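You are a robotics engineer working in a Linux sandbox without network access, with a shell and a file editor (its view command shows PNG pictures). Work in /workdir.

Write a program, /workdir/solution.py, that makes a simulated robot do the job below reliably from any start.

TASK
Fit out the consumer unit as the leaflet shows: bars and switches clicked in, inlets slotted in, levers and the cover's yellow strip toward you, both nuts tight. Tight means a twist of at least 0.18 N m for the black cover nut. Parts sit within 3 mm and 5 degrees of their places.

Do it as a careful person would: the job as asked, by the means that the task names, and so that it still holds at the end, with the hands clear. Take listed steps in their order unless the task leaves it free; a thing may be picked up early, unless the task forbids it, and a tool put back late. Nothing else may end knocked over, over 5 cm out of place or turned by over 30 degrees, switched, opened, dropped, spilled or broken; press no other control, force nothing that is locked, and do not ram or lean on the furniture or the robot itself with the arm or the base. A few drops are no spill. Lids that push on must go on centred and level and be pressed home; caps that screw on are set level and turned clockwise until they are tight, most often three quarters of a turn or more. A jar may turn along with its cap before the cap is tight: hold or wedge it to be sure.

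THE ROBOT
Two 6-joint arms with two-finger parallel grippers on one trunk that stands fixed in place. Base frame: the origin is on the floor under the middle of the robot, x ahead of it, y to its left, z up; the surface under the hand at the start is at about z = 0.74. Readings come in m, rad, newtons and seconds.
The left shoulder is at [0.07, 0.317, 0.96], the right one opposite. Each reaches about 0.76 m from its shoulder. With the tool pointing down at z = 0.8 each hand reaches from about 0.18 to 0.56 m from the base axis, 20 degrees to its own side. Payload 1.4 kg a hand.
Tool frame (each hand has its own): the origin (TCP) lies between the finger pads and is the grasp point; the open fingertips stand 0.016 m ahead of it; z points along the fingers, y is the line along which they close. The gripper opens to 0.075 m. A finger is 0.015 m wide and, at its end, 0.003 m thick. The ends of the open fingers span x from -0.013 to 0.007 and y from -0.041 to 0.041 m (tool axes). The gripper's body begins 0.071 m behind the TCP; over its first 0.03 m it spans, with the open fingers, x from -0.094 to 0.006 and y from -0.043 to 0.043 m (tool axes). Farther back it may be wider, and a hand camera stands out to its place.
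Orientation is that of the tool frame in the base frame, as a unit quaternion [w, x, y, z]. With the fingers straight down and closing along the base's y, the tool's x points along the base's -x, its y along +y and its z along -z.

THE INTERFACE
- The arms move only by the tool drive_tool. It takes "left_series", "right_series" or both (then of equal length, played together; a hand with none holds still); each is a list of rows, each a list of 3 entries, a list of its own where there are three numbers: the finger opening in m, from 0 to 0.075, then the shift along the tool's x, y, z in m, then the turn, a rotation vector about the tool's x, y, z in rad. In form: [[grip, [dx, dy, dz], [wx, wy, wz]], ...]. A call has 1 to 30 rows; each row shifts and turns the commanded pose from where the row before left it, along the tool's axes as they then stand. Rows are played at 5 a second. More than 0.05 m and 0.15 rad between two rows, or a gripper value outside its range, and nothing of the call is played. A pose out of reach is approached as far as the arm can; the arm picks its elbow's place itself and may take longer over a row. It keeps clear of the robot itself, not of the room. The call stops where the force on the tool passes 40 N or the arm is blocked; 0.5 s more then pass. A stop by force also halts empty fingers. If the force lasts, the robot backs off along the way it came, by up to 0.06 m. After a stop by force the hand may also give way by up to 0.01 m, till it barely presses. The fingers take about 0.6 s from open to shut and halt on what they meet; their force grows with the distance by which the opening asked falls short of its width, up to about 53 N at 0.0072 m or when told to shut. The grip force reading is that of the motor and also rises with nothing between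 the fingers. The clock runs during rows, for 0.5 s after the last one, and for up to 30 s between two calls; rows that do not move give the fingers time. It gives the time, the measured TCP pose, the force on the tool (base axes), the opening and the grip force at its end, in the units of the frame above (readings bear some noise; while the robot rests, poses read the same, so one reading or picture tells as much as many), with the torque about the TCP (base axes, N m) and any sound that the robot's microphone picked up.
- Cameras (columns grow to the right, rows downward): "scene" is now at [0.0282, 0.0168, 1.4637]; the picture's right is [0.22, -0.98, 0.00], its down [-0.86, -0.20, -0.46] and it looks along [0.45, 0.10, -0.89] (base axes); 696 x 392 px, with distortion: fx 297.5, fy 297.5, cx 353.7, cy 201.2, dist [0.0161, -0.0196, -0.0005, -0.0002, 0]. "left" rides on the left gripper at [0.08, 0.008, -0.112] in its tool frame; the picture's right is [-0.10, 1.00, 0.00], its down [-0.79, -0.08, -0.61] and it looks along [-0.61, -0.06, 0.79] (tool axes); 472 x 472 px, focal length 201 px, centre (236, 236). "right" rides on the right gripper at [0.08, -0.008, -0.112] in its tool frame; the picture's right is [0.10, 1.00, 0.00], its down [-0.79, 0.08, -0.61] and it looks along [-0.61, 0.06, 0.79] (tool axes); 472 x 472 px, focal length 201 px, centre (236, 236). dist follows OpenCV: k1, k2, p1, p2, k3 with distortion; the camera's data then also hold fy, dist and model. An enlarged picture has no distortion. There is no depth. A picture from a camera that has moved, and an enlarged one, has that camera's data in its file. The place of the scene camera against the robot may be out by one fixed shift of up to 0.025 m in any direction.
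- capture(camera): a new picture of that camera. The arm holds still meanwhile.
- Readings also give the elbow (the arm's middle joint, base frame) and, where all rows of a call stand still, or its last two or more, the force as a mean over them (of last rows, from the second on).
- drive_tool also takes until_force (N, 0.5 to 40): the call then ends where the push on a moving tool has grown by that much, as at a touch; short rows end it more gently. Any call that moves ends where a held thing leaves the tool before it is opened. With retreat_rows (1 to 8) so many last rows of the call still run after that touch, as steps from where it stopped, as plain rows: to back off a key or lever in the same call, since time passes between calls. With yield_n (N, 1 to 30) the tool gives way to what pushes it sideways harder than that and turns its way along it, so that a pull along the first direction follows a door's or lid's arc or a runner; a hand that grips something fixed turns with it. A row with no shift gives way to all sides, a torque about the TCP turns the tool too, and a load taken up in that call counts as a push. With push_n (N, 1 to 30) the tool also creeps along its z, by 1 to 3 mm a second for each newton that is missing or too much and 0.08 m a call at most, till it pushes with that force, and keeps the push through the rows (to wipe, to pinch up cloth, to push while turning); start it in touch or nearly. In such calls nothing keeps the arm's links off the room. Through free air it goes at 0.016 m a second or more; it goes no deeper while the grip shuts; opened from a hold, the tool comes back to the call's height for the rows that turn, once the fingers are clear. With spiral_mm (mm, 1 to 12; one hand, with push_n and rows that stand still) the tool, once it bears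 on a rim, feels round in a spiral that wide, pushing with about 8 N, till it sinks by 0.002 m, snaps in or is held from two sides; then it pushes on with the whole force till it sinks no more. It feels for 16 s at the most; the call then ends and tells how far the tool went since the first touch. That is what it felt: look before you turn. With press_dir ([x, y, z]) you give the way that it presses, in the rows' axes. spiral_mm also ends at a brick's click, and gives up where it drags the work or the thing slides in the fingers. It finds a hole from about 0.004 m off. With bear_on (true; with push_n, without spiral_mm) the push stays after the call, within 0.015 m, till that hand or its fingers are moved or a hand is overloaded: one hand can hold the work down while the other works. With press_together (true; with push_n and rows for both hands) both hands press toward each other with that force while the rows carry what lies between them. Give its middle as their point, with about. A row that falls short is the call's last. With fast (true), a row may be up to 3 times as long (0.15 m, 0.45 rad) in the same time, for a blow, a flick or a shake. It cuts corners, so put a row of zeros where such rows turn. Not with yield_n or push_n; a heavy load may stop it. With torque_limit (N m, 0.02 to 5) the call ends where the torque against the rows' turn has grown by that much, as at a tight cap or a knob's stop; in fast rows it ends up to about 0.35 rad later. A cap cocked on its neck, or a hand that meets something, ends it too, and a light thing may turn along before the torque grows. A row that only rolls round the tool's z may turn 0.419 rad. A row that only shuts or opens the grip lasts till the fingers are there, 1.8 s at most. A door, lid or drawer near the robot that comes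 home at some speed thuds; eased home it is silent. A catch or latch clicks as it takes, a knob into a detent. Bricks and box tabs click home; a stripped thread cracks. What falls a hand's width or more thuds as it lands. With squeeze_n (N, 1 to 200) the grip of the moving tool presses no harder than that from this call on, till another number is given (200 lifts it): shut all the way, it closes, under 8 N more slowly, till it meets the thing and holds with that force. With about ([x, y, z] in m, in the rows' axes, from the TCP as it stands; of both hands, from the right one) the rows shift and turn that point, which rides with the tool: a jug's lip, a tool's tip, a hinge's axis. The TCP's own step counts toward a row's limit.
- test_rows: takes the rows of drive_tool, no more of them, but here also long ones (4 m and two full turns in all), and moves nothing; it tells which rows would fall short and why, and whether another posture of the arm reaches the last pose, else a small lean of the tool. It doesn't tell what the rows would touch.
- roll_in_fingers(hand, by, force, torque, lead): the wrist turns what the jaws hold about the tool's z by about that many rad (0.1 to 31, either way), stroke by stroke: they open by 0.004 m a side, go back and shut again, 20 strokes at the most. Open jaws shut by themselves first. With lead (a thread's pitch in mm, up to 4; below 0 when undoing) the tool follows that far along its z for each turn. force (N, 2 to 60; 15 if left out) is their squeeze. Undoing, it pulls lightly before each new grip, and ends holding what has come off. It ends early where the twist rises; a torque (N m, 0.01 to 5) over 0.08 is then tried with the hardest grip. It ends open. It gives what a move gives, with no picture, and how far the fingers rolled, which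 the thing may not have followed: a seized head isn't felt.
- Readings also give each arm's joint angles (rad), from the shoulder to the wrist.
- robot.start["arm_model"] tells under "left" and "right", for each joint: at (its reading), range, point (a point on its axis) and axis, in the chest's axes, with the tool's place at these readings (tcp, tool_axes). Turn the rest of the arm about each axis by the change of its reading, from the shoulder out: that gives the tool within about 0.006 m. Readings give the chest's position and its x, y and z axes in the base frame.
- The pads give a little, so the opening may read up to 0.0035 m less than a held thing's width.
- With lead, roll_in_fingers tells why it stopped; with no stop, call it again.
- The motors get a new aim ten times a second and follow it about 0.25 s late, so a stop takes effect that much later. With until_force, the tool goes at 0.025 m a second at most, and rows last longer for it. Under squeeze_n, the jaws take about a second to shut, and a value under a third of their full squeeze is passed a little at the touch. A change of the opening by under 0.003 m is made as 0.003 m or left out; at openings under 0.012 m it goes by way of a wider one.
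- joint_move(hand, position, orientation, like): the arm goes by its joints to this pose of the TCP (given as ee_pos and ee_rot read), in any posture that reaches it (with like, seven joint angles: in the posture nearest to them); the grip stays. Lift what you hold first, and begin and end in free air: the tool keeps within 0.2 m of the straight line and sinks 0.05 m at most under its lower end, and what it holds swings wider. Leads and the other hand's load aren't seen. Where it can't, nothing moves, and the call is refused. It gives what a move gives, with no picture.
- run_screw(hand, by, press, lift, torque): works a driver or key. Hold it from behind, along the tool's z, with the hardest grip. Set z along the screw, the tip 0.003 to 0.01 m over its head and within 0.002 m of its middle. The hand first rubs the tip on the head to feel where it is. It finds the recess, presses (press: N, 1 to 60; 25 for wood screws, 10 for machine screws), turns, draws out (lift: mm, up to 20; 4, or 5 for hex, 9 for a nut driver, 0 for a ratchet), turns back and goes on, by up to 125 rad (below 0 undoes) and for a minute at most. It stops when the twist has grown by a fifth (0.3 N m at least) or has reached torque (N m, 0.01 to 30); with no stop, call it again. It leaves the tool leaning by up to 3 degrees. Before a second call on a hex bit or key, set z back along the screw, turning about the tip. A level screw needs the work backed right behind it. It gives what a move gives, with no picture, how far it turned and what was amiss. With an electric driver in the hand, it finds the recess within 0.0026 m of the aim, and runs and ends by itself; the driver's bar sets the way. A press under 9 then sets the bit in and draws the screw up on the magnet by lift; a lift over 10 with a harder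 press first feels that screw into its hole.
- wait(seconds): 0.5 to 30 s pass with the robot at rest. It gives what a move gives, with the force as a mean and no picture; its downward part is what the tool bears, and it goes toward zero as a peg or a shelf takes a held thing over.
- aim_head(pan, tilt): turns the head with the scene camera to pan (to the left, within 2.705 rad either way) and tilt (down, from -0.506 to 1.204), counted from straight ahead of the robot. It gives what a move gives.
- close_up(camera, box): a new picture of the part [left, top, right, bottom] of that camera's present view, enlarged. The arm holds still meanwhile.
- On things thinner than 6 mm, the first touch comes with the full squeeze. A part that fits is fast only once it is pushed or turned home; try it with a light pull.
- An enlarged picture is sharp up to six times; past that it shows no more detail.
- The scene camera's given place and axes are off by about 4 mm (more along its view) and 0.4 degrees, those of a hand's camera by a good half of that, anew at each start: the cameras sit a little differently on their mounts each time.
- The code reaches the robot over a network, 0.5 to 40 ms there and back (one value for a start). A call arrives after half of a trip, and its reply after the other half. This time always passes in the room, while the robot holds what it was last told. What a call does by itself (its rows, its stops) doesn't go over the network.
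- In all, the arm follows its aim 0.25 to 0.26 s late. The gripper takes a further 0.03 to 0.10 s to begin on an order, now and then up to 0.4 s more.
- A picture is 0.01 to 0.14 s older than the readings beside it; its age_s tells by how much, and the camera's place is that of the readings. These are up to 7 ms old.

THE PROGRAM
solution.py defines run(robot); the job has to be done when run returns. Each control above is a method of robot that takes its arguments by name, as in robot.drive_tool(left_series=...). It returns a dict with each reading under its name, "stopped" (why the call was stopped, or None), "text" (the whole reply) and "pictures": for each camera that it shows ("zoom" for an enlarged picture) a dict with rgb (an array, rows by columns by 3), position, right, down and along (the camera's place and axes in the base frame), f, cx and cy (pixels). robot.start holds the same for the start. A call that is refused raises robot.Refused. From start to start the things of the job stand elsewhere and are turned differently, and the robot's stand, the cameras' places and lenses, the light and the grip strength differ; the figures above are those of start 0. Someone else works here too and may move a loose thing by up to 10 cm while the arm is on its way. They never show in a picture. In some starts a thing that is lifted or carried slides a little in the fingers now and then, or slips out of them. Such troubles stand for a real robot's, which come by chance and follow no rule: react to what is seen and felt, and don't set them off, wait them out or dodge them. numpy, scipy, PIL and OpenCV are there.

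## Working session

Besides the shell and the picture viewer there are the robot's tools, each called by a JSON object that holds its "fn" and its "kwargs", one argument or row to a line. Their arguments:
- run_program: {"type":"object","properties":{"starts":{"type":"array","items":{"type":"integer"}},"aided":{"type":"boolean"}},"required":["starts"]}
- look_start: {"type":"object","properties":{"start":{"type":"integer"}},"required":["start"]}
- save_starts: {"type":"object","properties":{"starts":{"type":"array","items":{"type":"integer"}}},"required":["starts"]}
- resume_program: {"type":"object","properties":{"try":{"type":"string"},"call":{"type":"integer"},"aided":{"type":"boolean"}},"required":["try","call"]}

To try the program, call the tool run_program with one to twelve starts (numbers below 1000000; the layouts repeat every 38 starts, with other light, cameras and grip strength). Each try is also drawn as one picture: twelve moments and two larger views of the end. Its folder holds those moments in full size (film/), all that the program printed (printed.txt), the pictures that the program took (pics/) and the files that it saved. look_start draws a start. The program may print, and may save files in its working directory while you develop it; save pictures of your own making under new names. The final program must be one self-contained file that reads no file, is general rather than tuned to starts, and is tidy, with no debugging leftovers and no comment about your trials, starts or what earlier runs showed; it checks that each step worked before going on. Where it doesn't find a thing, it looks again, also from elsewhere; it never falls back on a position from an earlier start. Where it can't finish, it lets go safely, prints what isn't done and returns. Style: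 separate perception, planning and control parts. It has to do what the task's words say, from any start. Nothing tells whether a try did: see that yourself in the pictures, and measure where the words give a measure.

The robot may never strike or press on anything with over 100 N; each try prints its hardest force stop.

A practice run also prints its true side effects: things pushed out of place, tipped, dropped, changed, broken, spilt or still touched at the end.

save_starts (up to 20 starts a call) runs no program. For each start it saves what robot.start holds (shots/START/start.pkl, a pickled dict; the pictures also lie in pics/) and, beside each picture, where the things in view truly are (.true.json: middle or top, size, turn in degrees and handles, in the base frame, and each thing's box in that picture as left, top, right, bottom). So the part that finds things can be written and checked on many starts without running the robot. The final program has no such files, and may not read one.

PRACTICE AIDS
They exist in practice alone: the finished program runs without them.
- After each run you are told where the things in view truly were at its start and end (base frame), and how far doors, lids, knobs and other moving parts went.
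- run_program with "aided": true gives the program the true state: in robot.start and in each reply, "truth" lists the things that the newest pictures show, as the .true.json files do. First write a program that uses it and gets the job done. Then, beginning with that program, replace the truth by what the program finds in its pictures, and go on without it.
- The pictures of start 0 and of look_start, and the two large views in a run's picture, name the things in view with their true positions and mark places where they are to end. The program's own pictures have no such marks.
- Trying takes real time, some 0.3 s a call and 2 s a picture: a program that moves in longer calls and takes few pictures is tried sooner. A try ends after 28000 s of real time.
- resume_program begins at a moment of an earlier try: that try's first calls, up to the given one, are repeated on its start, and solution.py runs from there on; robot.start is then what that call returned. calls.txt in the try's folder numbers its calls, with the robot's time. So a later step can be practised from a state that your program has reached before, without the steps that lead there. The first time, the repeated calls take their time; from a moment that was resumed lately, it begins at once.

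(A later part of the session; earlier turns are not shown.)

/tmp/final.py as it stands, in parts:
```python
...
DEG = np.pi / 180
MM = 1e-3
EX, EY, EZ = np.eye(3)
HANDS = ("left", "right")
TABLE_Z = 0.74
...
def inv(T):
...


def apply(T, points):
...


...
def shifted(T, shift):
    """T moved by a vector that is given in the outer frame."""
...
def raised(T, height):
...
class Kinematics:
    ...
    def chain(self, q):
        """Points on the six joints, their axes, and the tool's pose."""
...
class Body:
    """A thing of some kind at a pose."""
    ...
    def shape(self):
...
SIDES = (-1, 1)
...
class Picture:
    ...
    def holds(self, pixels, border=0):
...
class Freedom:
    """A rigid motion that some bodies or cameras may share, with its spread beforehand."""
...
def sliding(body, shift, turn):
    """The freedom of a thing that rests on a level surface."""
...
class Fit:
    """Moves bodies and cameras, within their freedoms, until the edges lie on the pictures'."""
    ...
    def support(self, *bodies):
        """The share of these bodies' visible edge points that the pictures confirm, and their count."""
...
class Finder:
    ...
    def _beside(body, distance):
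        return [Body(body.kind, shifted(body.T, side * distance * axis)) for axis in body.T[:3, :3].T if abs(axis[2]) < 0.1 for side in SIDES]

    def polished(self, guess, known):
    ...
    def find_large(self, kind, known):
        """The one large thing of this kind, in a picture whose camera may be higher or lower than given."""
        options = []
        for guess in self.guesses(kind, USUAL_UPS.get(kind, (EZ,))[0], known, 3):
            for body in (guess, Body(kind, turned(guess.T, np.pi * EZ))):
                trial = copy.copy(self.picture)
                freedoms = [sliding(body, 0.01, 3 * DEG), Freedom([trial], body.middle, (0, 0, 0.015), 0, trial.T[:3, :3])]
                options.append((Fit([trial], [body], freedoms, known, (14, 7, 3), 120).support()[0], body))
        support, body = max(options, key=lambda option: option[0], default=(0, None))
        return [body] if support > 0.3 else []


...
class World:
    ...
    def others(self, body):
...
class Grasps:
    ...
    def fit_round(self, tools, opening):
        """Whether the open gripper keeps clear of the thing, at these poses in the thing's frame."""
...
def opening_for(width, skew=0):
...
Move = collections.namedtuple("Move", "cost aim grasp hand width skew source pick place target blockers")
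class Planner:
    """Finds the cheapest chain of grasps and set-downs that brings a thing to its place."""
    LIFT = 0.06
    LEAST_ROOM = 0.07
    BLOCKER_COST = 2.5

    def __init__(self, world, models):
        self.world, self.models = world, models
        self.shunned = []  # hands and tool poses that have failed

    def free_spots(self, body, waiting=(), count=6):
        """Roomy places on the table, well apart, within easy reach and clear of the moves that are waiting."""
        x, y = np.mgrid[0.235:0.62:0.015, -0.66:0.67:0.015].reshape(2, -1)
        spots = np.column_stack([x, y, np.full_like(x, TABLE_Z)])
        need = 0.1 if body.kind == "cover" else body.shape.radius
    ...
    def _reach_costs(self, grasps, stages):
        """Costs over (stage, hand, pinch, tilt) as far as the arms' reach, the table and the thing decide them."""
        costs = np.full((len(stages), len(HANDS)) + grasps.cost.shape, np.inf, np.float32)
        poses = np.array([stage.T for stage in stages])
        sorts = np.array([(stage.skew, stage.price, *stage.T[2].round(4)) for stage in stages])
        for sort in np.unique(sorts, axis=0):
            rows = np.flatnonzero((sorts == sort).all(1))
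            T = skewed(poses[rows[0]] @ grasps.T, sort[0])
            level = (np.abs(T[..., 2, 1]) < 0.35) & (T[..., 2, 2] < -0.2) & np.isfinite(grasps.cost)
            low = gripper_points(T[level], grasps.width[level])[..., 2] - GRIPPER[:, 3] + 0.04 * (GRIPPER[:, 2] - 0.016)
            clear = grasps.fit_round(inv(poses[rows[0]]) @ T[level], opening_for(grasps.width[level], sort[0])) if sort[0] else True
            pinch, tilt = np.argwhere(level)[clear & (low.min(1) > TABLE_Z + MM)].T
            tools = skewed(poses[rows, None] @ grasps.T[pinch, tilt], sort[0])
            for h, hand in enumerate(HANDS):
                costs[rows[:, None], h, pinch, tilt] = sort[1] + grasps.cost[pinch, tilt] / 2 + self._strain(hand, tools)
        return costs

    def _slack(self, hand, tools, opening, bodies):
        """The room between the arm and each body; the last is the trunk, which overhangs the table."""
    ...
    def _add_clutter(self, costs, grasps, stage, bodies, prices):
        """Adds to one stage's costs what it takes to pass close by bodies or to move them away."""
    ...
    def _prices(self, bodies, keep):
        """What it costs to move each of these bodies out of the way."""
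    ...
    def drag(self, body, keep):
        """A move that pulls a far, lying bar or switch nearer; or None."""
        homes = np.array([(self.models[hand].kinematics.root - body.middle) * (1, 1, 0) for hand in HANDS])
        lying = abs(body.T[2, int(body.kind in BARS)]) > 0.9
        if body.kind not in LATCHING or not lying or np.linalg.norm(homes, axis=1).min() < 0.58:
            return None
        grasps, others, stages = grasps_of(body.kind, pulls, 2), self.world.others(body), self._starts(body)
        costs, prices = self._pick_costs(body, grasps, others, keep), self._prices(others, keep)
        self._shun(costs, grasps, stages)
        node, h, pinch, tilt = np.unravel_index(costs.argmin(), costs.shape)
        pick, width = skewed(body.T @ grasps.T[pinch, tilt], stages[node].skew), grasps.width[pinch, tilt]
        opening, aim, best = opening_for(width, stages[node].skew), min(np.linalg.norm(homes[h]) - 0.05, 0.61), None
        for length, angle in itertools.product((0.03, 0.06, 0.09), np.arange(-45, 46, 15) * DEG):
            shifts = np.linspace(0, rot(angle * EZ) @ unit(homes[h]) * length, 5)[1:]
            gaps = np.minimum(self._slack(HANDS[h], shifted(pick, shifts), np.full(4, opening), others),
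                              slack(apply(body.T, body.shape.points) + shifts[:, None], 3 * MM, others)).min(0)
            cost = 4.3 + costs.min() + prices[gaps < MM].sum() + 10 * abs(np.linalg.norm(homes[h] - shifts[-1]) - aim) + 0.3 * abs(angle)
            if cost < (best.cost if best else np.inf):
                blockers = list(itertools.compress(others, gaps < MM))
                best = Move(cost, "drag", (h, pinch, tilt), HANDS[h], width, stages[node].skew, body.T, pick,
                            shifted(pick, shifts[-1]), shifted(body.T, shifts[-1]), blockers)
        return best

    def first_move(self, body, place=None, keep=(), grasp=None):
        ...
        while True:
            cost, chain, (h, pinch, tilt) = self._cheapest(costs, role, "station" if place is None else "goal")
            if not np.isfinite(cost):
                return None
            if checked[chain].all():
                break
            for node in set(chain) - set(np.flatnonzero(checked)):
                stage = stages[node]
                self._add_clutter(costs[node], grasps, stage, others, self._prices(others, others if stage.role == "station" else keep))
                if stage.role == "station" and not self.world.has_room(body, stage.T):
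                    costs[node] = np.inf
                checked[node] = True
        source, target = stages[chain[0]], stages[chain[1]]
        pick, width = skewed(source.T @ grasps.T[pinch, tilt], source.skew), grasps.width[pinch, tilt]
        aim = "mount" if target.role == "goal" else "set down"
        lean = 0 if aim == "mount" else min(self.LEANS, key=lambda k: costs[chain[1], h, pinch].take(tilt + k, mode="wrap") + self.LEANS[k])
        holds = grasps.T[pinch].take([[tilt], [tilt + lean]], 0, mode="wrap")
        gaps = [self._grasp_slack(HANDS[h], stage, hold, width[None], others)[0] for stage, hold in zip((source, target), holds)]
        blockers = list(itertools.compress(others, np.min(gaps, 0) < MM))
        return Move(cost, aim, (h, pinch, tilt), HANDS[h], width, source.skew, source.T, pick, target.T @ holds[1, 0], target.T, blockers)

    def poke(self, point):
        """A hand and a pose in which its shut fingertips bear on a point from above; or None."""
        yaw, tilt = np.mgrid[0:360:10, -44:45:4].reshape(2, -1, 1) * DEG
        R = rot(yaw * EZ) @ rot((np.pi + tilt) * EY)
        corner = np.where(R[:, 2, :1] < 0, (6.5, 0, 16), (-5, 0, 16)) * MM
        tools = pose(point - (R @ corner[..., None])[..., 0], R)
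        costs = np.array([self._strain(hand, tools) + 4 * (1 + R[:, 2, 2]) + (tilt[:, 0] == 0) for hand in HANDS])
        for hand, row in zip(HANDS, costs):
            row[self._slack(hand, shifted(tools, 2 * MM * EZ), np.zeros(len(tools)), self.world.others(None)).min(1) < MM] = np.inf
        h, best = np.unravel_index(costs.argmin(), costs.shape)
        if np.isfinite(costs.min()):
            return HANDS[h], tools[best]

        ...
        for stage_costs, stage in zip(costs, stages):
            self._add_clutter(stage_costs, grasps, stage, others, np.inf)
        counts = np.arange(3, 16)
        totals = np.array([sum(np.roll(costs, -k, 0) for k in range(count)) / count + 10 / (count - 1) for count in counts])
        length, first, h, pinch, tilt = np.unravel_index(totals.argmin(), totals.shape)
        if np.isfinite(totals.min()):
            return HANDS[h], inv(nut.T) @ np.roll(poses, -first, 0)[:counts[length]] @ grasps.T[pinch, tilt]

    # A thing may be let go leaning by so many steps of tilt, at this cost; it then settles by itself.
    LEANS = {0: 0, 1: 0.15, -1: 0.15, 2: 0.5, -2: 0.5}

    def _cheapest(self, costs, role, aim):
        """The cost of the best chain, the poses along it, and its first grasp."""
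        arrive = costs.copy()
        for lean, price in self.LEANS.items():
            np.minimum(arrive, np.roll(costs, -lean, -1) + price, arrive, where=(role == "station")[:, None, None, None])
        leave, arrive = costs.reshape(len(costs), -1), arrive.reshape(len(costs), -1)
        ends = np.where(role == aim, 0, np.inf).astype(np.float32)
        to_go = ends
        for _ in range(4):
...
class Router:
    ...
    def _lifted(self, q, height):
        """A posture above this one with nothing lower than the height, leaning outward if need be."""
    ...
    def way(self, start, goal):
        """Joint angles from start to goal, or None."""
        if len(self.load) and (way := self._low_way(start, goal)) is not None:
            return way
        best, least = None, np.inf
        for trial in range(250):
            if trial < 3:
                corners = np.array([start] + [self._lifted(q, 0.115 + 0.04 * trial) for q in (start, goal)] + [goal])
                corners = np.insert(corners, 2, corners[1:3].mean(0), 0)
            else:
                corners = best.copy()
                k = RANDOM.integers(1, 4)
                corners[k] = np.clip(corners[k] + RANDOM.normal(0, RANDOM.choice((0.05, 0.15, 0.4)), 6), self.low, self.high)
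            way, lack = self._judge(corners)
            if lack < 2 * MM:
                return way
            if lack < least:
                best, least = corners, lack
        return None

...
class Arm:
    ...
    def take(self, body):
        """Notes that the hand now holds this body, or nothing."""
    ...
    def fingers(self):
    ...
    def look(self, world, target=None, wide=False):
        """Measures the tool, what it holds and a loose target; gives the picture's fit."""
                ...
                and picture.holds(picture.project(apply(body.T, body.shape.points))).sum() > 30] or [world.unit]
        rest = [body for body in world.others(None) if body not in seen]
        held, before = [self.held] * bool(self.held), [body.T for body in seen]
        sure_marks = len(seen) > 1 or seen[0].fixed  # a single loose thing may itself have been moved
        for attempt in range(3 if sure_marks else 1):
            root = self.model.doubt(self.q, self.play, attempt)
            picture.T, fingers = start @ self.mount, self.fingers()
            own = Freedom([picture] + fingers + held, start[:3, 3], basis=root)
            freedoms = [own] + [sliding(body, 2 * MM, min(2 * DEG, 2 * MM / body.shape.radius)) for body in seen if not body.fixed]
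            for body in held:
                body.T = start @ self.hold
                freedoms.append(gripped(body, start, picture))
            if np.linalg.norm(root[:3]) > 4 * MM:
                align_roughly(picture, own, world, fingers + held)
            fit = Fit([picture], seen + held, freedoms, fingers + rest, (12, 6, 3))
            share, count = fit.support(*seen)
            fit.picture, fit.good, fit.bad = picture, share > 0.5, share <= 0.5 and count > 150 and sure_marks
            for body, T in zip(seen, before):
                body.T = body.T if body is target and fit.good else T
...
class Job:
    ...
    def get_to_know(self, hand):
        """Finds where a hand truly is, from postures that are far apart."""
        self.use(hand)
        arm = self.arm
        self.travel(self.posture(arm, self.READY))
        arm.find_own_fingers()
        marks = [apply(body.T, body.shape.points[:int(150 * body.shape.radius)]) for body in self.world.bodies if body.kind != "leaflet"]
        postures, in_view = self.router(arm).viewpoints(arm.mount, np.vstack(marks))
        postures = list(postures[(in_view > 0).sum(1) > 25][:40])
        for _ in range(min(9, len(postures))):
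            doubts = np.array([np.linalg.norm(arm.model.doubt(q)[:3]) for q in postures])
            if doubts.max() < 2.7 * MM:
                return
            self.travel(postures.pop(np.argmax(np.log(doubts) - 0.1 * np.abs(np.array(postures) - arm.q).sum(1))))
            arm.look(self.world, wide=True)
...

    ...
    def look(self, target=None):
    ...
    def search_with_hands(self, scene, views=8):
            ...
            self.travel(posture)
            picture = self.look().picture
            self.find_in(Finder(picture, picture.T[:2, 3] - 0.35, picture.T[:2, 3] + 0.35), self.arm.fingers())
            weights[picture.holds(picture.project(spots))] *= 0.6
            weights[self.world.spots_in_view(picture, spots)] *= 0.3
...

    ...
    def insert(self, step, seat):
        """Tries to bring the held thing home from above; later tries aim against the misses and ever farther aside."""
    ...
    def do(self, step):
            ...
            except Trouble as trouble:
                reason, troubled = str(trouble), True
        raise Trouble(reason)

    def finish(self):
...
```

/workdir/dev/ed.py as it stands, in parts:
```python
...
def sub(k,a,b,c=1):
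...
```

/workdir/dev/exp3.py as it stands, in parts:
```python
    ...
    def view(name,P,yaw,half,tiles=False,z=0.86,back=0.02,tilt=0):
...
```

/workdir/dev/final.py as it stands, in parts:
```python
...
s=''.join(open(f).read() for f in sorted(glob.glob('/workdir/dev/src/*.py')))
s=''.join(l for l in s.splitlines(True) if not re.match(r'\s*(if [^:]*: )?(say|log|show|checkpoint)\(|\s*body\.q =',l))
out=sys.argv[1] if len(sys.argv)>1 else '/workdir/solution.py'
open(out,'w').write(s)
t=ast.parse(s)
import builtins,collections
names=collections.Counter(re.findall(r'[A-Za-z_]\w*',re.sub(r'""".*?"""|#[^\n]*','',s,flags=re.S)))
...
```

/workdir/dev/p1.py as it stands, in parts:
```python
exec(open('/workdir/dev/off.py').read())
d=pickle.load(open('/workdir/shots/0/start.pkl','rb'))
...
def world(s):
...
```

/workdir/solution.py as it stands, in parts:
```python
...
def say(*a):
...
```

```bash
cd /workdir/dev && cat ed.py && cat > /tmp/e.py <<'E'
import sys; sys.path.insert(0,'/workdir/dev')
from ed import sub
sub('e','''        return [Body(body.kind, shifted(body.T, side * distance * axis)) for axis in body.T[:3, :3].T if abs(axis[2]) < 0.1 for side in SIDES]
''','''        level_axes = [axis for axis in body.T[:3, :3].T if abs(axis[2]) < 0.1]
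        return [Body(body.kind, shifted(body.T, side * distance * axis)) for axis in level_axes for side in SIDES]
''')
sub('e','''                trial = copy.copy(self.picture)
                freedoms = [sliding(body, 0.01, 3 * DEG), Freedom([trial], body.middle, (0, 0, 0.015), 0, trial.T[:3, :3])]
                options.append((Fit([trial], [body], freedoms, known, (14, 7, 3), 120).support()[0], body))
''','''                view = copy.copy(self.picture)
                freedoms = [sliding(body, 0.01, 3 * DEG), Freedom([view], body.middle, (0, 0, 0.015), 0, view.T[:3, :3])]
                options.append((Fit([view], [body], freedoms, known, (14, 7, 3), 120).support()[0], body))
''')
sub('h','''            clear = grasps.fit_round(inv(poses[rows[0]]) @ T[level], opening_for(grasps.width[level], sort[0])) if sort[0] else True
            pinch, tilt = np.argwhere(level)[clear & (low.min(1) > TABLE_Z + MM)].T
''','''            clear = low.min(1) > TABLE_Z + MM
            if sort[0]:
                clear &= grasps.fit_round(inv(poses[rows[0]]) @ T[level], opening_for(grasps.width[level], sort[0]))
            pinch, tilt = np.argwhere(level)[clear].T
''')
sub('h','''            cost = 4.3 + costs.min() + prices[gaps < MM].sum() + 10 * abs(np.linalg.norm(homes[h] - shifts[-1]) - aim) + 0.3 * abs(angle)
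''','''            miss = abs(np.linalg.norm(homes[h] - shifts[-1]) - aim)
            cost = 4.3 + costs.min() + prices[gaps < MM].sum() + 10 * miss + 0.3 * abs(angle)
''')
sub('h','''                self._add_clutter(costs[node], grasps, stage, others, self._prices(others, others if stage.role == "station" else keep))
''','''                prices = self._prices(others, others if stage.role == "station" else keep)
                self._add_clutter(costs[node], grasps, stage, others, prices)
''')
sub('h','''        lean = 0 if aim == "mount" else min(self.LEANS, key=lambda k: costs[chain[1], h, pinch].take(tilt + k, mode="wrap") + self.LEANS[k])
''','''        leans = {0: 0} if aim == "mount" else self.LEANS
        lean = min(leans, key=lambda k: costs[chain[1], h, pinch].take(tilt + k, mode="wrap") + leans[k])
''')
sub('h','''        return Move(cost, aim, (h, pinch, tilt), HANDS[h], width, source.skew, source.T, pick, target.T @ holds[1, 0], target.T, blockers)
''','''        return Move(cost, aim, (h, pinch, tilt), HANDS[h], width, source.skew, source.T, pick,
                    target.T @ holds[1, 0], target.T, blockers)
''')
sub('h','''            row[self._slack(hand, shifted(tools, 2 * MM * EZ), np.zeros(len(tools)), self.world.others(None)).min(1) < MM] = np.inf
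''','''            gaps = self._slack(hand, raised(tools, 2 * MM), np.zeros(len(tools)), self.world.others(None))
            row[gaps.min(1) < MM] = np.inf
''')
sub('h','''    # A thing may be let go leaning by so many steps of tilt, at this cost; it then settles by itself.
    LEANS = {0: 0, 1: 0.15, -1: 0.15, 2: 0.5, -2: 0.5}

''','')
sub('h','''    BLOCKER_COST = 2.5
''','''    BLOCKER_COST = 2.5
    LEANS = {0: 0, 1: 0.15, -1: 0.15, 2: 0.5, -2: 0.5}  # steps of tilt at which a thing may be let go, and their costs
''')
sub('h','''        for trial in range(250):
            if trial < 3:
                corners = np.array([start] + [self._lifted(q, 0.115 + 0.04 * trial) for q in (start, goal)] + [goal])
''','''        for count in range(250):
            if count < 3:
                corners = np.array([start] + [self._lifted(q, 0.115 + 0.04 * count) for q in (start, goal)] + [goal])
''')
sub('i','''            freedoms = [own] + [sliding(body, 2 * MM, min(2 * DEG, 2 * MM / body.shape.radius)) for body in seen if not body.fixed]
''','''            freedoms = [own] + [sliding(body, 2 * MM, min(2 * DEG, 2 * MM / body.shape.radius))
                                for body in seen if not body.fixed]
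''')
sub('j','''        marks = [apply(body.T, body.shape.points[:int(150 * body.shape.radius)]) for body in self.world.bodies if body.kind != "leaflet"]
''','''        marks = [apply(body.T, body.shape.points[:int(150 * body.shape.radius)])
                 for body in self.world.bodies if body.kind != "leaflet"]
''')
sub('j','''        picture = self.look().picture
        Fit([picture], [nut], [Freedom([nut], nut.middle, (0, 0, 3 * MM))], self.world.others(nut) + self.arm.fingers(), (12, 6, 3))
''','''        picture, others = self.look().picture, self.world.others(nut) + self.arm.fingers()
        Fit([picture], [nut], [Freedom([nut], nut.middle, (0, 0, 3 * MM))], others, (12, 6, 3))
''')
sub('j','''                reason, troubled = str(trouble), True
''','''                reason, troubled = str(trouble), True
                print("Setback at the %s: %s." % (step.name, reason))
''')
E
python3 /tmp/e.py && diff -r src src_s11 | grep -c '^[<>]' && python3 final.py && python3 -c "import ast;ast.parse(open('/workdir/solution.py').read())" && head -30 p1.py
```

```text
import glob
def F(k): return glob.glob('/workdir/dev/src/%s_*.py'%k)[0]
def sub(k,a,b,c=1):
    f=F(k); s=open(f).read(); assert a in s,(f,a); open(f,'w').write(s.replace(a,b,c))
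def span(k,a,b,new):
    """replace from a up to (not including) b; b None = end of file"""
    f=F(k); s=open(f).read(); i=s.index(a); j=len(s) if b is None else s.index(b,i+1); open(f,'w').write(s[:i]+new+s[j:])
51
used once: ['run']
undefined: []
attrs never read: []
2548 lines; over 130: 0
exec(open('/workdir/dev/off.py').read())
d=pickle.load(open('/workdir/shots/0/start.pkl','rb'))
M={h:ArmModel(Kinematics(h,d['arm_model'][h],np.array(d['chest position']))) for h in HANDS}
STEPS=leaflet_steps(); KINDS=[s.kind for s in STEPS]
def world(s):
    f=f'/workdir/data/world_{s}.pkl'
    if not os.path.exists(f):
        D=pickle.load(open(f'/workdir/data/scene_{s}.pkl','rb'))
        data=stitched([dict(p,rgb=cv2.imdecode(p['png'],1)) for t,p in D if t=='tile']); pic=Picture(data,colour_table(data['rgb']))
        pickle.dump(World(*survey(pic,KINDS),KINDS),open(f,'wb'))
    return pickle.load(open(f,'rb'))
def sim(W,M=M):
    for m in M.values(): m.values[:2]=W.trunk.T[:2,3]
    J=Job.__new__(Job); J.world=W; J.planner=Planner(W,M); out=[]
    for k,st in enumerate(STEPS):
        o=' %d:'%(k+1)
        for _ in range(8):
            try: b,m=J.choose(st)
            except Trouble as t:
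                o+='**%s%s'%(str(t)[:30],[b.middle[:2].round(2).tolist() for b in W.loose(st.kind)])
                if W.loose(st.kind): b=max(W.loose(st.kind),key=lambda b:b.middle[0]); b.T=W.unit.T@st.place; b.fixed=True
                break
            b.T=W.unit.T@st.place if (m.aim=='mount') else m.target; b.fixed=(m.aim=='mount'); sk=round(abs(m.skew)/DEG); o+='<%d>'%sk*(sk>3)
            o+=m.hand[0].upper()+'%d'%round(np.arccos(min(1,-m.place[2,2]))/DEG)+'^%d'%round(np.arccos(min(1,m.target[2,2]))/DEG)*int(m.target[2,2]<.9999)+'x'*int(abs((inv(m.target)@m.place)[0,1])>.9 and b.kind!='nut')+'/%.1f'%m.cost if (m.aim=='mount') else (m.hand[0] if m.aim!='drag' else '~')+('(%s)'%b.kind[:2])*(b.kind!=st.kind)
            if (m.aim=='mount'): break
        out.append(o)
    return ''.join(out)
if __name__=='__main__':
  for s in map(int,sys.argv[1:]):
    W=world(s); t0=time.time(); o=sim(W); print(s,W.unit.T[:2,3]/MM,'%.0fs'%(time.time()-t0),o,flush=True)
```

```bash
cd /workdir/dev && cat off.py && (python3 p1.py 3 19 > /tmp/new.txt 2>&1 &) ; cd /workdir/dev; sed 's#/src/#/src_s11/#' off.py > /tmp/off_old.py; sed "s#/workdir/dev/off.py#/tmp/off_old.py#" p1.py > /tmp/p1_old.py; python3 /tmp/p1_old.py 3 19 > /tmp/old.txt 2>&1; sleep 5; cat /tmp/new.txt /tmp/old.txt; head -c 300 /workdir/solution.py; grep -c "say(" /workdir/solution.py
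```

```text
# offline: load all sources + restore checkpoints
import os,sys,glob
os.environ['OMP_NUM_THREADS']=os.environ['OPENBLAS_NUM_THREADS']='1'
os.makedirs('/tmp/off',exist_ok=True); os.chdir('/tmp/off')
exec(compile(''.join(open(f).read() for f in sorted(glob.glob('/workdir/dev/src/*.py'))+['/workdir/dev/devlib.py']),'/workdir/solution.py','exec'))
class _R: start={}; Refused=Exception
def ck(run,n): return restore(_R,run,n)
def logs(run): return pickle.load(open(glob.glob('/workdir/runs/%s*/log.pkl'%run)[0],'rb'))
_F=sys.stdout
import json
def pics(run):
    """call number -> picture data"""
    d=glob.glob('/workdir/runs/%s*'%run)[0]
    calls=[int(l.split()[0]) for l in open(d+'/calls.txt') if 'close_up' in l]
    files=sorted(glob.glob(d+'/pics/*_zoom.json'),key=lambda f:int(f.split('/')[-1].split('_')[0]))
    return dict(zip(calls[len(calls)-len(files):],files))
def data(f): return dict(json.load(open(f)),rgb=np.ascontiguousarray(cv2.imread(f[:-4]+'png')[:,:,::-1]))
def scene(run,job,after):
    P=pics(run); n=next(n for n in P if n>=after and all(n+k in P for k in range(12)) and n+12 not in P)
    return Picture(stitched([data(P[n+k]) for k in range(12)]),job.head.colours,job.head.T)
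3 [519.5 -32.9] 65s  1:llL10/1.3 2:lR5/1.3 3:rR0/1.2 4:L35x/2.2 5:R45x/2.9 6:R40x/2.5 7:rR35x/2.2 8:lL20/1.5 9:lL30/1.8 10:L35/2.4 11:L35/2.7 12:L31^9/2.9 13:lR20/1.7 14:lR20/1.9 15:lR20/1.9 16:lR15/1.9 17:R35^2/2.6 18:L20/1.2 19:lR25/1.2
19 [ 520.8 -123.8] 79s  1:lR5/1.2 2:lR0/1.1 3:lR0/1.2 4:R35x/2.0 5:R25/2.0 6:R20/1.9 7:R15/1.9 8:lR35/2.0 9:lR10/1.3 10:lR0/1.3 11:lR0/1.2 12:lR0/1.2 13:lR35/1.9 14:lR0/1.1 15:lR0/1.1 16:lR0/1.1 17:R15/1.9 18:L25/1.3 19:R5/1.1
3 [519.5 -32.9] 65s  1:llL10/1.3 2:lR5/1.3 3:rR0/1.2 4:L35x/2.2 5:R45x/2.9 6:R40x/2.5 7:rR35x/2.2 8:lL20/1.5 9:lL30/1.8 10:L35/2.4 11:L35/2.7 12:L31^9/2.9 13:lR20/1.7 14:lR20/1.9 15:lR20/1.9 16:lR15/1.9 17:R35^2/2.6 18:L20/1.2 19:lR25/1.2
19 [ 520.8 -123.8] 80s  1:lR5/1.2 2:lR0/1.1 3:lR0/1.2 4:R35x/2.0 5:R25/2.0 6:R20/1.9 7:R15/1.9 8:lR35/2.0 9:lR10/1.3 10:lR0/1.3 11:lR0/1.2 12:lR0/1.2 13:lR35/1.9 14:lR0/1.1 15:lR0/1.1 16:lR0/1.1 17:R15/1.9 18:L25/1.3 19:R5/1.1
"""Fits out a consumer unit with two arms: bars, inlets, switches, cover and nuts.

The file has five parts: geometry, models of the things, perception, planning, control.
Poses are 4 x 4 matrices; lengths are in metres unless a model table says millimetres.
"""
import collections
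import contextlib
0
```

{"fn": "run_program", "kwargs": {
  "starts": [95,96,97,98,99,100]
}}

```text
start 95: the program ran to its end; ended at 1884 s after 1033 calls; force stops 0; side effects: none; picture: runs/046_start95/film.png
truly, at the start (base frame, m): cable inlet middle [0.29, -0.318, 0.758], turned 41.0 degrees; cable inlet middle [0.343, -0.205, 0.758], turned 99.0 degrees; cable inlet middle [0.353, -0.292, 0.758], turned 39.0 degrees; cable inlet middle [0.464, -0.321, 0.758], turned 157.0 degrees; white front cover middle [0.529, -0.477, 0.763], turned -12.0 degrees; red main switch middle [0.348, 0.16, 0.758], turned -28.0 degrees; blue earth leakage switch middle [0.59, 0.259, 0.776], turned -85.0 degrees; narrow circuit breaker middle [0.661, 0.005, 0.776], turned -58.0 degrees; narrow circuit breaker middle [0.423, 0.317, 0.776], turned -83.0 degrees; narrow circuit breaker middle [0.475, 0.235, 0.776], turned -87.0 degrees; blue earth leakage switch middle [0.639, 0.168, 0.758], turned -84.0 degrees; narrow circuit breaker middle [0.469, 0.197, 0.776], turned -93.0 degrees; narrow circuit breaker middle [0.515, 0.131, 0.776], turned -76.0 degrees; narrow circuit breaker middle [0.524, 0.078, 0.776], turned -82.0 degrees; green earth bar middle [0.322, 0.304, 0.746], turned -133.0 degrees; blue neutral bar middle [0.378, 0.407, 0.746], turned 150.0 degrees
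truly, at the end (base frame, m): cable inlet middle [0.586, -0.214, 0.762], turned -90.0 degrees; cable inlet middle [0.586, -0.102, 0.762], turned -90.0 degrees; cable inlet middle [0.586, -0.157, 0.762], turned -90.0 degrees; cable inlet middle [0.586, -0.046, 0.762], turned 90.0 degrees; white front cover middle [0.507, -0.131, 0.785], turned -90.0 degrees; red main switch middle [0.506, -0.039, 0.783], turned -90.0 degrees; blue earth leakage switch middle [0.506, -0.075, 0.783], turned -90.0 degrees; narrow circuit breaker middle [0.506, -0.23, 0.783], turned -90.0 degrees; narrow circuit breaker middle [0.506, -0.102, 0.783], turned -90.0 degrees; narrow circuit breaker middle [0.506, -0.139, 0.783], turned -90.0 degrees; blue earth leakage switch middle [0.506, -0.166, 0.782], turned -90.0 degrees; narrow circuit breaker middle [0.506, -0.121, 0.783], turned -90.0 degrees; narrow circuit breaker middle [0.506, -0.193, 0.783], turned -91.0 degrees; narrow circuit breaker middle [0.506, -0.212, 0.783], turned -91.0 degrees; green earth bar middle [0.44, -0.05, 0.756], turned 90.0 degrees; blue neutral bar middle [0.44, -0.21, 0.756], turned 90.0 degrees
The consumer unit is fitted out.

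start 96: the program ran to its end; ended at 1979 s after 1117 calls; force stops 0; side effects: none; picture: runs/046_start96/film.png
truly, at the start (base frame, m): cable inlet middle [0.615, 0.277, 0.758], turned -22.0 degrees; cable inlet middle [0.369, -0.111, 0.758], turned 71.0 degrees; cable inlet middle [0.352, -0.01, 0.758], turned 99.0 degrees; cable inlet middle [0.391, 0.108, 0.758], turned 16.0 degrees; white front cover middle [0.508, -0.434, 0.763], turned 95.0 degrees; red main switch middle [0.369, 0.284, 0.758], turned 163.0 degrees; blue earth leakage switch middle [0.727, 0.272, 0.758], turned -86.0 degrees; narrow circuit breaker middle [0.621, 0.223, 0.776], turned -102.0 degrees; narrow circuit breaker middle [0.518, 0.394, 0.776], turned -105.0 degrees; narrow circuit breaker middle [0.518, 0.352, 0.776], turned -93.0 degrees; blue earth leakage switch middle [0.497, 0.486, 0.758], turned -169.0 degrees; narrow circuit breaker middle [0.516, 0.273, 0.776], turned -84.0 degrees; narrow circuit breaker middle [0.497, 0.229, 0.776], turned -90.0 degrees; narrow circuit breaker middle [0.518, 0.187, 0.776], turned -97.0 degrees; green earth bar middle [0.649, 0.433, 0.746], turned -87.0 degrees; blue neutral bar middle [0.426, 0.381, 0.746], turned -91.0 degrees
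truly, at the end (base frame, m): cable inlet middle [0.623, -0.127, 0.762], turned -93.0 degrees; cable inlet middle [0.63, 0.04, 0.762], turned 88.0 degrees; cable inlet middle [0.625, -0.072, 0.762], turned 87.0 degrees; cable inlet middle [0.628, -0.016, 0.762], turned -93.0 degrees; white front cover middle [0.548, -0.04, 0.785], turned -92.0 degrees; red main switch middle [0.55, 0.05, 0.783], turned -92.0 degrees; blue earth leakage switch middle [0.545, -0.077, 0.782], turned -93.0 degrees; narrow circuit breaker middle [0.542, -0.14, 0.783], turned -93.0 degrees; narrow circuit breaker middle [0.546, -0.05, 0.783], turned -93.0 degrees; narrow circuit breaker middle [0.544, -0.104, 0.783], turned -93.0 degrees; blue earth leakage switch middle [0.549, 0.014, 0.783], turned -92.0 degrees; narrow circuit breaker middle [0.547, -0.031, 0.783], turned -92.0 degrees; narrow circuit breaker middle [0.548, -0.013, 0.783], turned -92.0 degrees; narrow circuit breaker middle [0.543, -0.122, 0.783], turned -93.0 degrees; green earth bar middle [0.484, 0.042, 0.756], turned -92.0 degrees; blue neutral bar middle [0.481, -0.038, 0.756], turned 87.0 degrees
Setback at the breaker (part 12): the left arm fell short: stopped in row 5 (left hand): the held thing left the tool; the commanded pose is now the measured one.
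The consumer unit is fitted out.

start 97: the program ran to its end; ended at 1887 s after 1036 calls; force stops 0; side effects: none; picture: runs/046_start97/film.png
truly, at the start (base frame, m): cable inlet middle [0.301, -0.112, 0.758], turned -14.0 degrees; cable inlet middle [0.421, 0.297, 0.758], turned -144.0 degrees; cable inlet middle [0.364, -0.114, 0.758], turned 162.0 degrees; cable inlet middle [0.403, 0.005, 0.758], turned 53.0 degrees; white front cover middle [0.51, -0.457, 0.763], turned 83.0 degrees; red main switch middle [0.763, 0.368, 0.758], turned 65.0 degrees; blue earth leakage switch middle [0.671, 0.283, 0.776], turned -101.0 degrees; narrow circuit breaker middle [0.65, 0.173, 0.776], turned -108.0 degrees; narrow circuit breaker middle [0.604, 0.357, 0.776], turned -99.0 degrees; narrow circuit breaker middle [0.562, 0.31, 0.776], turned -106.0 degrees; blue earth leakage switch middle [0.654, 0.089, 0.758], turned 147.0 degrees; narrow circuit breaker middle [0.541, 0.255, 0.776], turned -82.0 degrees; narrow circuit breaker middle [0.372, 0.141, 0.776], turned -66.0 degrees; narrow circuit breaker middle [0.472, 0.151, 0.776], turned -92.0 degrees; green earth bar middle [0.291, 0.066, 0.746], turned 94.0 degrees; blue neutral bar middle [0.461, 0.474, 0.746], turned -85.0 degrees
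truly, at the end (base frame, m): cable inlet middle [0.593, -0.043, 0.762], turned -95.0 degrees; cable inlet middle [0.588, -0.099, 0.762], turned 85.0 degrees; cable inlet middle [0.583, -0.155, 0.762], turned 85.0 degrees; white front cover middle [0.511, -0.065, 0.785], turned -95.0 degrees; red main switch middle [0.519, 0.027, 0.783], turned -95.0 degrees; blue earth leakage switch middle [0.515, -0.01, 0.783], turned -95.0 degrees; narrow circuit breaker middle [0.504, -0.146, 0.783], turned -96.0 degrees; narrow circuit breaker middle [0.505, -0.127, 0.783], turned -96.0 degrees; narrow circuit breaker middle [0.502, -0.164, 0.783], turned -95.0 degrees; blue earth leakage switch middle [0.508, -0.1, 0.783], turned -95.0 degrees; narrow circuit breaker middle [0.51, -0.073, 0.783], turned -95.0 degrees; narrow circuit breaker middle [0.513, -0.037, 0.783], turned -95.0 degrees; narrow circuit breaker middle [0.512, -0.055, 0.783], turned -95.0 degrees; blue neutral bar middle [0.438, -0.138, 0.756], turned 85.0 degrees; black cover nut middle [0.499, -0.201, 0.809], turned 178.0 degrees; black cover nut middle [0.523, 0.073, 0.809], turned 60.0 degrees
Setback at the breaker (part 14): the left arm fell short: stopped in row 22 (left hand): the held thing left the tool; the commanded pose is now the measured one.
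The consumer unit is fitted out.

start 98: the program ran to its end; ended at 2125 s after 1319 calls; force stops 0; side effects: none; picture: runs/046_start98/film.png
truly, at the start (base frame, m): cable inlet middle [0.291, 0.169, 0.758], turned 108.0 degrees; cable inlet middle [0.234, 0.156, 0.758], turned 101.0 degrees; cable inlet middle [0.553, 0.133, 0.758], turned 144.0 degrees; cable inlet middle [0.266, 0.027, 0.758], turned -88.0 degrees; white front cover middle [0.387, -0.382, 0.763], turned -110.0 degrees; red main switch middle [0.603, 0.23, 0.758], turned -100.0 degrees; blue earth leakage switch middle [0.511, 0.412, 0.758], turned 109.0 degrees; narrow circuit breaker middle [0.507, 0.203, 0.776], turned -88.0 degrees; narrow circuit breaker middle [0.374, 0.414, 0.776], turned -87.0 degrees; narrow circuit breaker middle [0.493, 0.297, 0.776], turned -69.0 degrees; blue earth leakage switch middle [0.249, 0.349, 0.758], turned 93.0 degrees; narrow circuit breaker middle [0.363, 0.349, 0.776], turned -94.0 degrees; narrow circuit breaker middle [0.393, 0.273, 0.776], turned -88.0 degrees; narrow circuit breaker middle [0.373, 0.215, 0.776], turned -88.0 degrees; green earth bar middle [0.328, 0.276, 0.746], turned -78.0 degrees; blue neutral bar middle [0.227, 0.461, 0.746], turned -143.0 degrees
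truly, at the end (base frame, m): cable inlet middle [0.527, -0.074, 0.762], turned 92.0 degrees; white front cover middle [0.444, 0.007, 0.785], turned -88.0 degrees; red main switch middle [0.44, 0.097, 0.783], turned -88.0 degrees; blue earth leakage switch middle [0.445, -0.03, 0.783], turned -88.0 degrees; narrow circuit breaker middle [0.446, -0.057, 0.783], turned -88.0 degrees; narrow circuit breaker middle [0.448, -0.094, 0.783], turned -88.0 degrees; narrow circuit breaker middle [0.444, -0.003, 0.783], turned -88.0 degrees; blue earth leakage switch middle [0.442, 0.061, 0.783], turned -88.0 degrees; narrow circuit breaker middle [0.447, -0.076, 0.783], turned -88.0 degrees; narrow circuit breaker middle [0.443, 0.015, 0.783], turned -89.0 degrees; narrow circuit breaker middle [0.443, 0.034, 0.783], turned -88.0 degrees; black cover nut middle [0.438, 0.144, 0.809], turned -22.0 degrees; black cover nut middle [0.449, -0.132, 0.809], turned 56.0 degrees
Setback at the earth bar (part 1): a leakage switch is no longer where it was.
Setback at the neutral bar (part 2): the neutral bar is not where it should be.
Setback at the inlet (part 5): the inlet does not go into its place.
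Setback at the inlet (part 5): the inlet does not go into its place.
Setback at the cover (part 17): the cover does not go into its place.
The consumer unit is fitted out.

start 99: the program ran to its end; ended at 1857 s after 1008 calls; force stops 0; side effects: none; picture: runs/046_start99/film.png
truly, at the start (base frame, m): cable inlet middle [0.406, -0.119, 0.758], turned -86.0 degrees; cable inlet middle [0.483, -0.265, 0.758], turned -155.0 degrees; cable inlet middle [0.374, -0.193, 0.758], turned -161.0 degrees; cable inlet middle [0.365, 0.021, 0.758], turned 12.0 degrees; white front cover middle [0.54, -0.468, 0.763], turned 154.0 degrees; red main switch middle [0.601, 0.307, 0.776], turned -82.0 degrees; blue earth leakage switch middle [0.732, 0.273, 0.758], turned 168.0 degrees; narrow circuit breaker middle [0.596, 0.167, 0.776], turned -96.0 degrees; narrow circuit breaker middle [0.524, 0.389, 0.776], turned -91.0 degrees; narrow circuit breaker middle [0.493, 0.322, 0.776], turned -90.0 degrees; blue earth leakage switch middle [0.447, 0.467, 0.758], turned 56.0 degrees; narrow circuit breaker middle [0.442, 0.258, 0.776], turned -84.0 degrees; narrow circuit breaker middle [0.596, 0.242, 0.776], turned -71.0 degrees; narrow circuit breaker middle [0.497, 0.189, 0.776], turned -112.0 degrees; green earth bar middle [0.354, 0.224, 0.746], turned -93.0 degrees; blue neutral bar middle [0.69, 0.391, 0.746], turned 11.0 degrees
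truly, at the end (base frame, m): cable inlet middle [0.613, -0.023, 0.762], turned -90.0 degrees; cable inlet middle [0.613, -0.079, 0.762], turned -90.0 degrees; cable inlet middle [0.613, 0.033, 0.762], turned 90.0 degrees; white front cover middle [0.533, -0.05, 0.785], turned -90.0 degrees; red main switch middle [0.534, 0.04, 0.783], turned -90.0 degrees; blue earth leakage switch middle [0.534, 0.004, 0.783], turned -90.0 degrees; narrow circuit breaker middle [0.533, -0.151, 0.783], turned -91.0 degrees; narrow circuit breaker middle [0.533, -0.114, 0.783], turned -90.0 degrees; narrow circuit breaker middle [0.533, -0.042, 0.783], turned -90.0 degrees; blue earth leakage switch middle [0.533, -0.087, 0.783], turned -90.0 degrees; narrow circuit breaker middle [0.533, -0.023, 0.783], turned -90.0 degrees; narrow circuit breaker middle [0.533, -0.133, 0.783], turned -91.0 degrees; narrow circuit breaker middle [0.533, -0.06, 0.783], turned -90.0 degrees; green earth bar middle [0.468, 0.03, 0.756], turned 90.0 degrees; blue neutral bar middle [0.467, -0.13, 0.756], turned -91.0 degrees; blue neutral bar middle [0.467, -0.05, 0.756], turned 89.0 degrees
The consumer unit is fitted out.

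start 100: the program ran to its end; ended at 1972 s after 1092 calls; force stops 0; side effects: none; picture: runs/046_start100/film.png
truly, at the start (base frame, m): cable inlet middle [0.632, 0.019, 0.758], turned -40.0 degrees; cable inlet middle [0.286, -0.079, 0.758], turned -41.0 degrees; cable inlet middle [0.354, -0.183, 0.758], turned -36.0 degrees; cable inlet middle [0.249, -0.23, 0.758], turned -153.0 degrees; white front cover middle [0.413, -0.481, 0.763], turned -141.0 degrees; red main switch middle [0.369, 0.398, 0.758], turned -11.0 degrees; blue earth leakage switch middle [0.749, 0.302, 0.758], turned -28.0 degrees; narrow circuit breaker middle [0.614, 0.11, 0.776], turned -113.0 degrees; narrow circuit breaker middle [0.351, 0.303, 0.776], turned -86.0 degrees; narrow circuit breaker middle [0.529, 0.333, 0.776], turned -87.0 degrees; blue earth leakage switch middle [0.622, 0.238, 0.758], turned 155.0 degrees; narrow circuit breaker middle [0.45, 0.259, 0.776], turned -86.0 degrees; narrow circuit breaker middle [0.44, 0.204, 0.776], turned -80.0 degrees; narrow circuit breaker middle [0.409, 0.153, 0.776], turned -102.0 degrees; green earth bar middle [0.635, 0.464, 0.746], turned 42.0 degrees; blue neutral bar middle [0.326, 0.015, 0.746], turned -69.0 degrees
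truly, at the end (base frame, m): cable inlet middle [0.556, -0.159, 0.762], turned 84.0 degrees; white front cover middle [0.486, -0.066, 0.785], turned -97.0 degrees; red main switch middle [0.496, 0.024, 0.783], turned -97.0 degrees; blue earth leakage switch middle [0.482, -0.102, 0.783], turned -96.0 degrees; narrow circuit breaker middle [0.474, -0.166, 0.783], turned -97.0 degrees; narrow circuit breaker middle [0.485, -0.075, 0.783], turned -97.0 degrees; narrow circuit breaker middle [0.477, -0.148, 0.783], turned -97.0 degrees; blue earth leakage switch middle [0.492, -0.012, 0.783], turned -96.0 degrees; narrow circuit breaker middle [0.479, -0.129, 0.783], turned -97.0 degrees; narrow circuit breaker middle [0.487, -0.057, 0.783], turned -96.0 degrees; narrow circuit breaker middle [0.489, -0.039, 0.783], turned -96.0 degrees; black cover nut middle [0.502, 0.071, 0.809], turned 40.0 degrees; black cover nut middle [0.47, -0.203, 0.809], turned -36.0 degrees
Setback at the neutral bar (part 3): a neutral bar is no longer where it was.
Setback at the main switch (part 8): the left arm fell short: stopped in row 7 (left hand): the held thing left the tool; the commanded pose is now the measured one.
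The consumer unit is fitted out.
```

View /workdir/runs/046_start98/film.png

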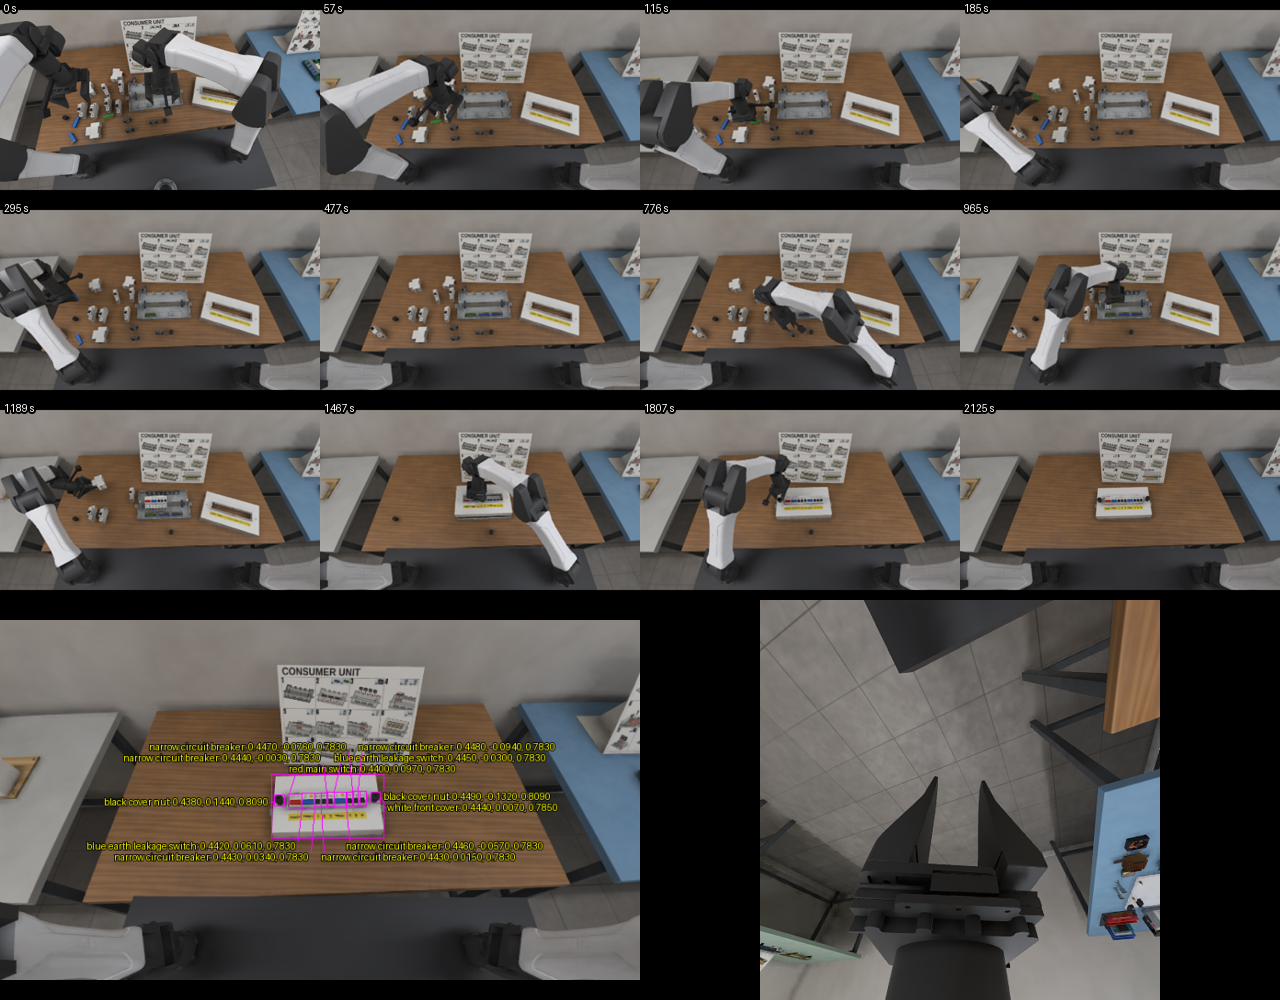

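```bash
cd /workdir/runs/046_start98 && ls && ls film && ls pics | wc -l && ls pics | tail -5 && head -5 calls.txt && cat printed.txt
```

```text
calls.txt
film
film.png
pics
printed.txt
solution.py
00_0s.png
01_57s.png
02_115s.png
03_185s.png
04_295s.png
05_477s.png
06_776s.png
07_965s.png
08_1189s.png
09_1467s.png
10_1807s.png
11_2125s.png
1042
995_zoom.png
996_zoom.json
996_zoom.png
998_zoom.json
998_zoom.png
1 2.1 s joint_move
2 4.6 s joint_move
3 5.7 s aim_head
4 5.7 s capture
5 5.8 s close_up
Setback at the earth bar (part 1): a leakage switch is no longer where it was.
Setback at the neutral bar (part 2): the neutral bar is not where it should be.
Setback at the inlet (part 5): the inlet does not go into its place.
Setback at the inlet (part 5): the inlet does not go into its place.
Setback at the cover (part 17): the cover does not go into its place.
The consumer unit is fitted out.
```

```bash
mkdir -p /tmp/chk && cat > /workdir/dev/open_unit.py <<'E'
# last scene picture of each run in which the unit is still open: crop round the unit
import sys,glob,json,cv2,numpy as np
def load(f): return json.load(open(f)), cv2.imread(f[:-4]+'png')
def proj(d,P):
    R=np.array([d['right'],d['down'],d['along']]); L=(P-np.array(d['position']))@R.T
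    return L[...,:2]/L[...,2:]*d['f']+[d['cx'],d['cy']]
out=[]
for a in sys.argv[1:]:
    run,x,y=a.split(':'); x,y=float(x),float(y)
    fs=sorted(glob.glob('/workdir/runs/%s/pics/*_zoom.json'%run),key=lambda f:int(f.split('/')[-1].split('_')[0]))
    fs=[f for f in fs if json.load(open(f))['position'][2]>1.35]
    n=lambda f:int(f.split('/')[-1].split('_')[0])
    groups=[]
    for f in fs:
        if groups and n(f)-n(groups[-1][-1])==1: groups[-1].append(f)
        else: groups.append([f])
    X,Y=np.mgrid[x+.16:x-.12:-.0007,y+.2:y-.2:-.0007]; P=np.dstack([X,Y,0*X+.75])
    for g in groups[::-1]:
        im=np.zeros(X.shape+(3,),np.uint8)
        for f in g:
            d,rgb=load(f); cv2.remap(rgb,proj(d,P).astype(np.float32),None,cv2.INTER_CUBIC,im,cv2.BORDER_TRANSPARENT)
        b,gr,r=[im[...,k].astype(int) for k in range(3)]
        if ((gr>r+15)&(gr>b+15)).sum()>200: break
    cv2.putText(im,'%s #%d'%(run,n(g[0])),(5,18),0,.55,(0,255,255),1); out.append(cv2.resize(im,(571,400)))
while len(out)%3: out.append(0*out[0])
cv2.imwrite('/tmp/chk/open.png',np.vstack([np.hstack(out[k:k+3]) for k in range(0,len(out),3)]))
E
cd /workdir/dev && python3 open_unit.py 046_start95:.507:-.131 046_start96:.548:-.04 046_start97:.511:-.065 046_start98:.444:.007 046_start99:.533:-.05 046_start100:.486:-.066
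```

```text
(no output)
```

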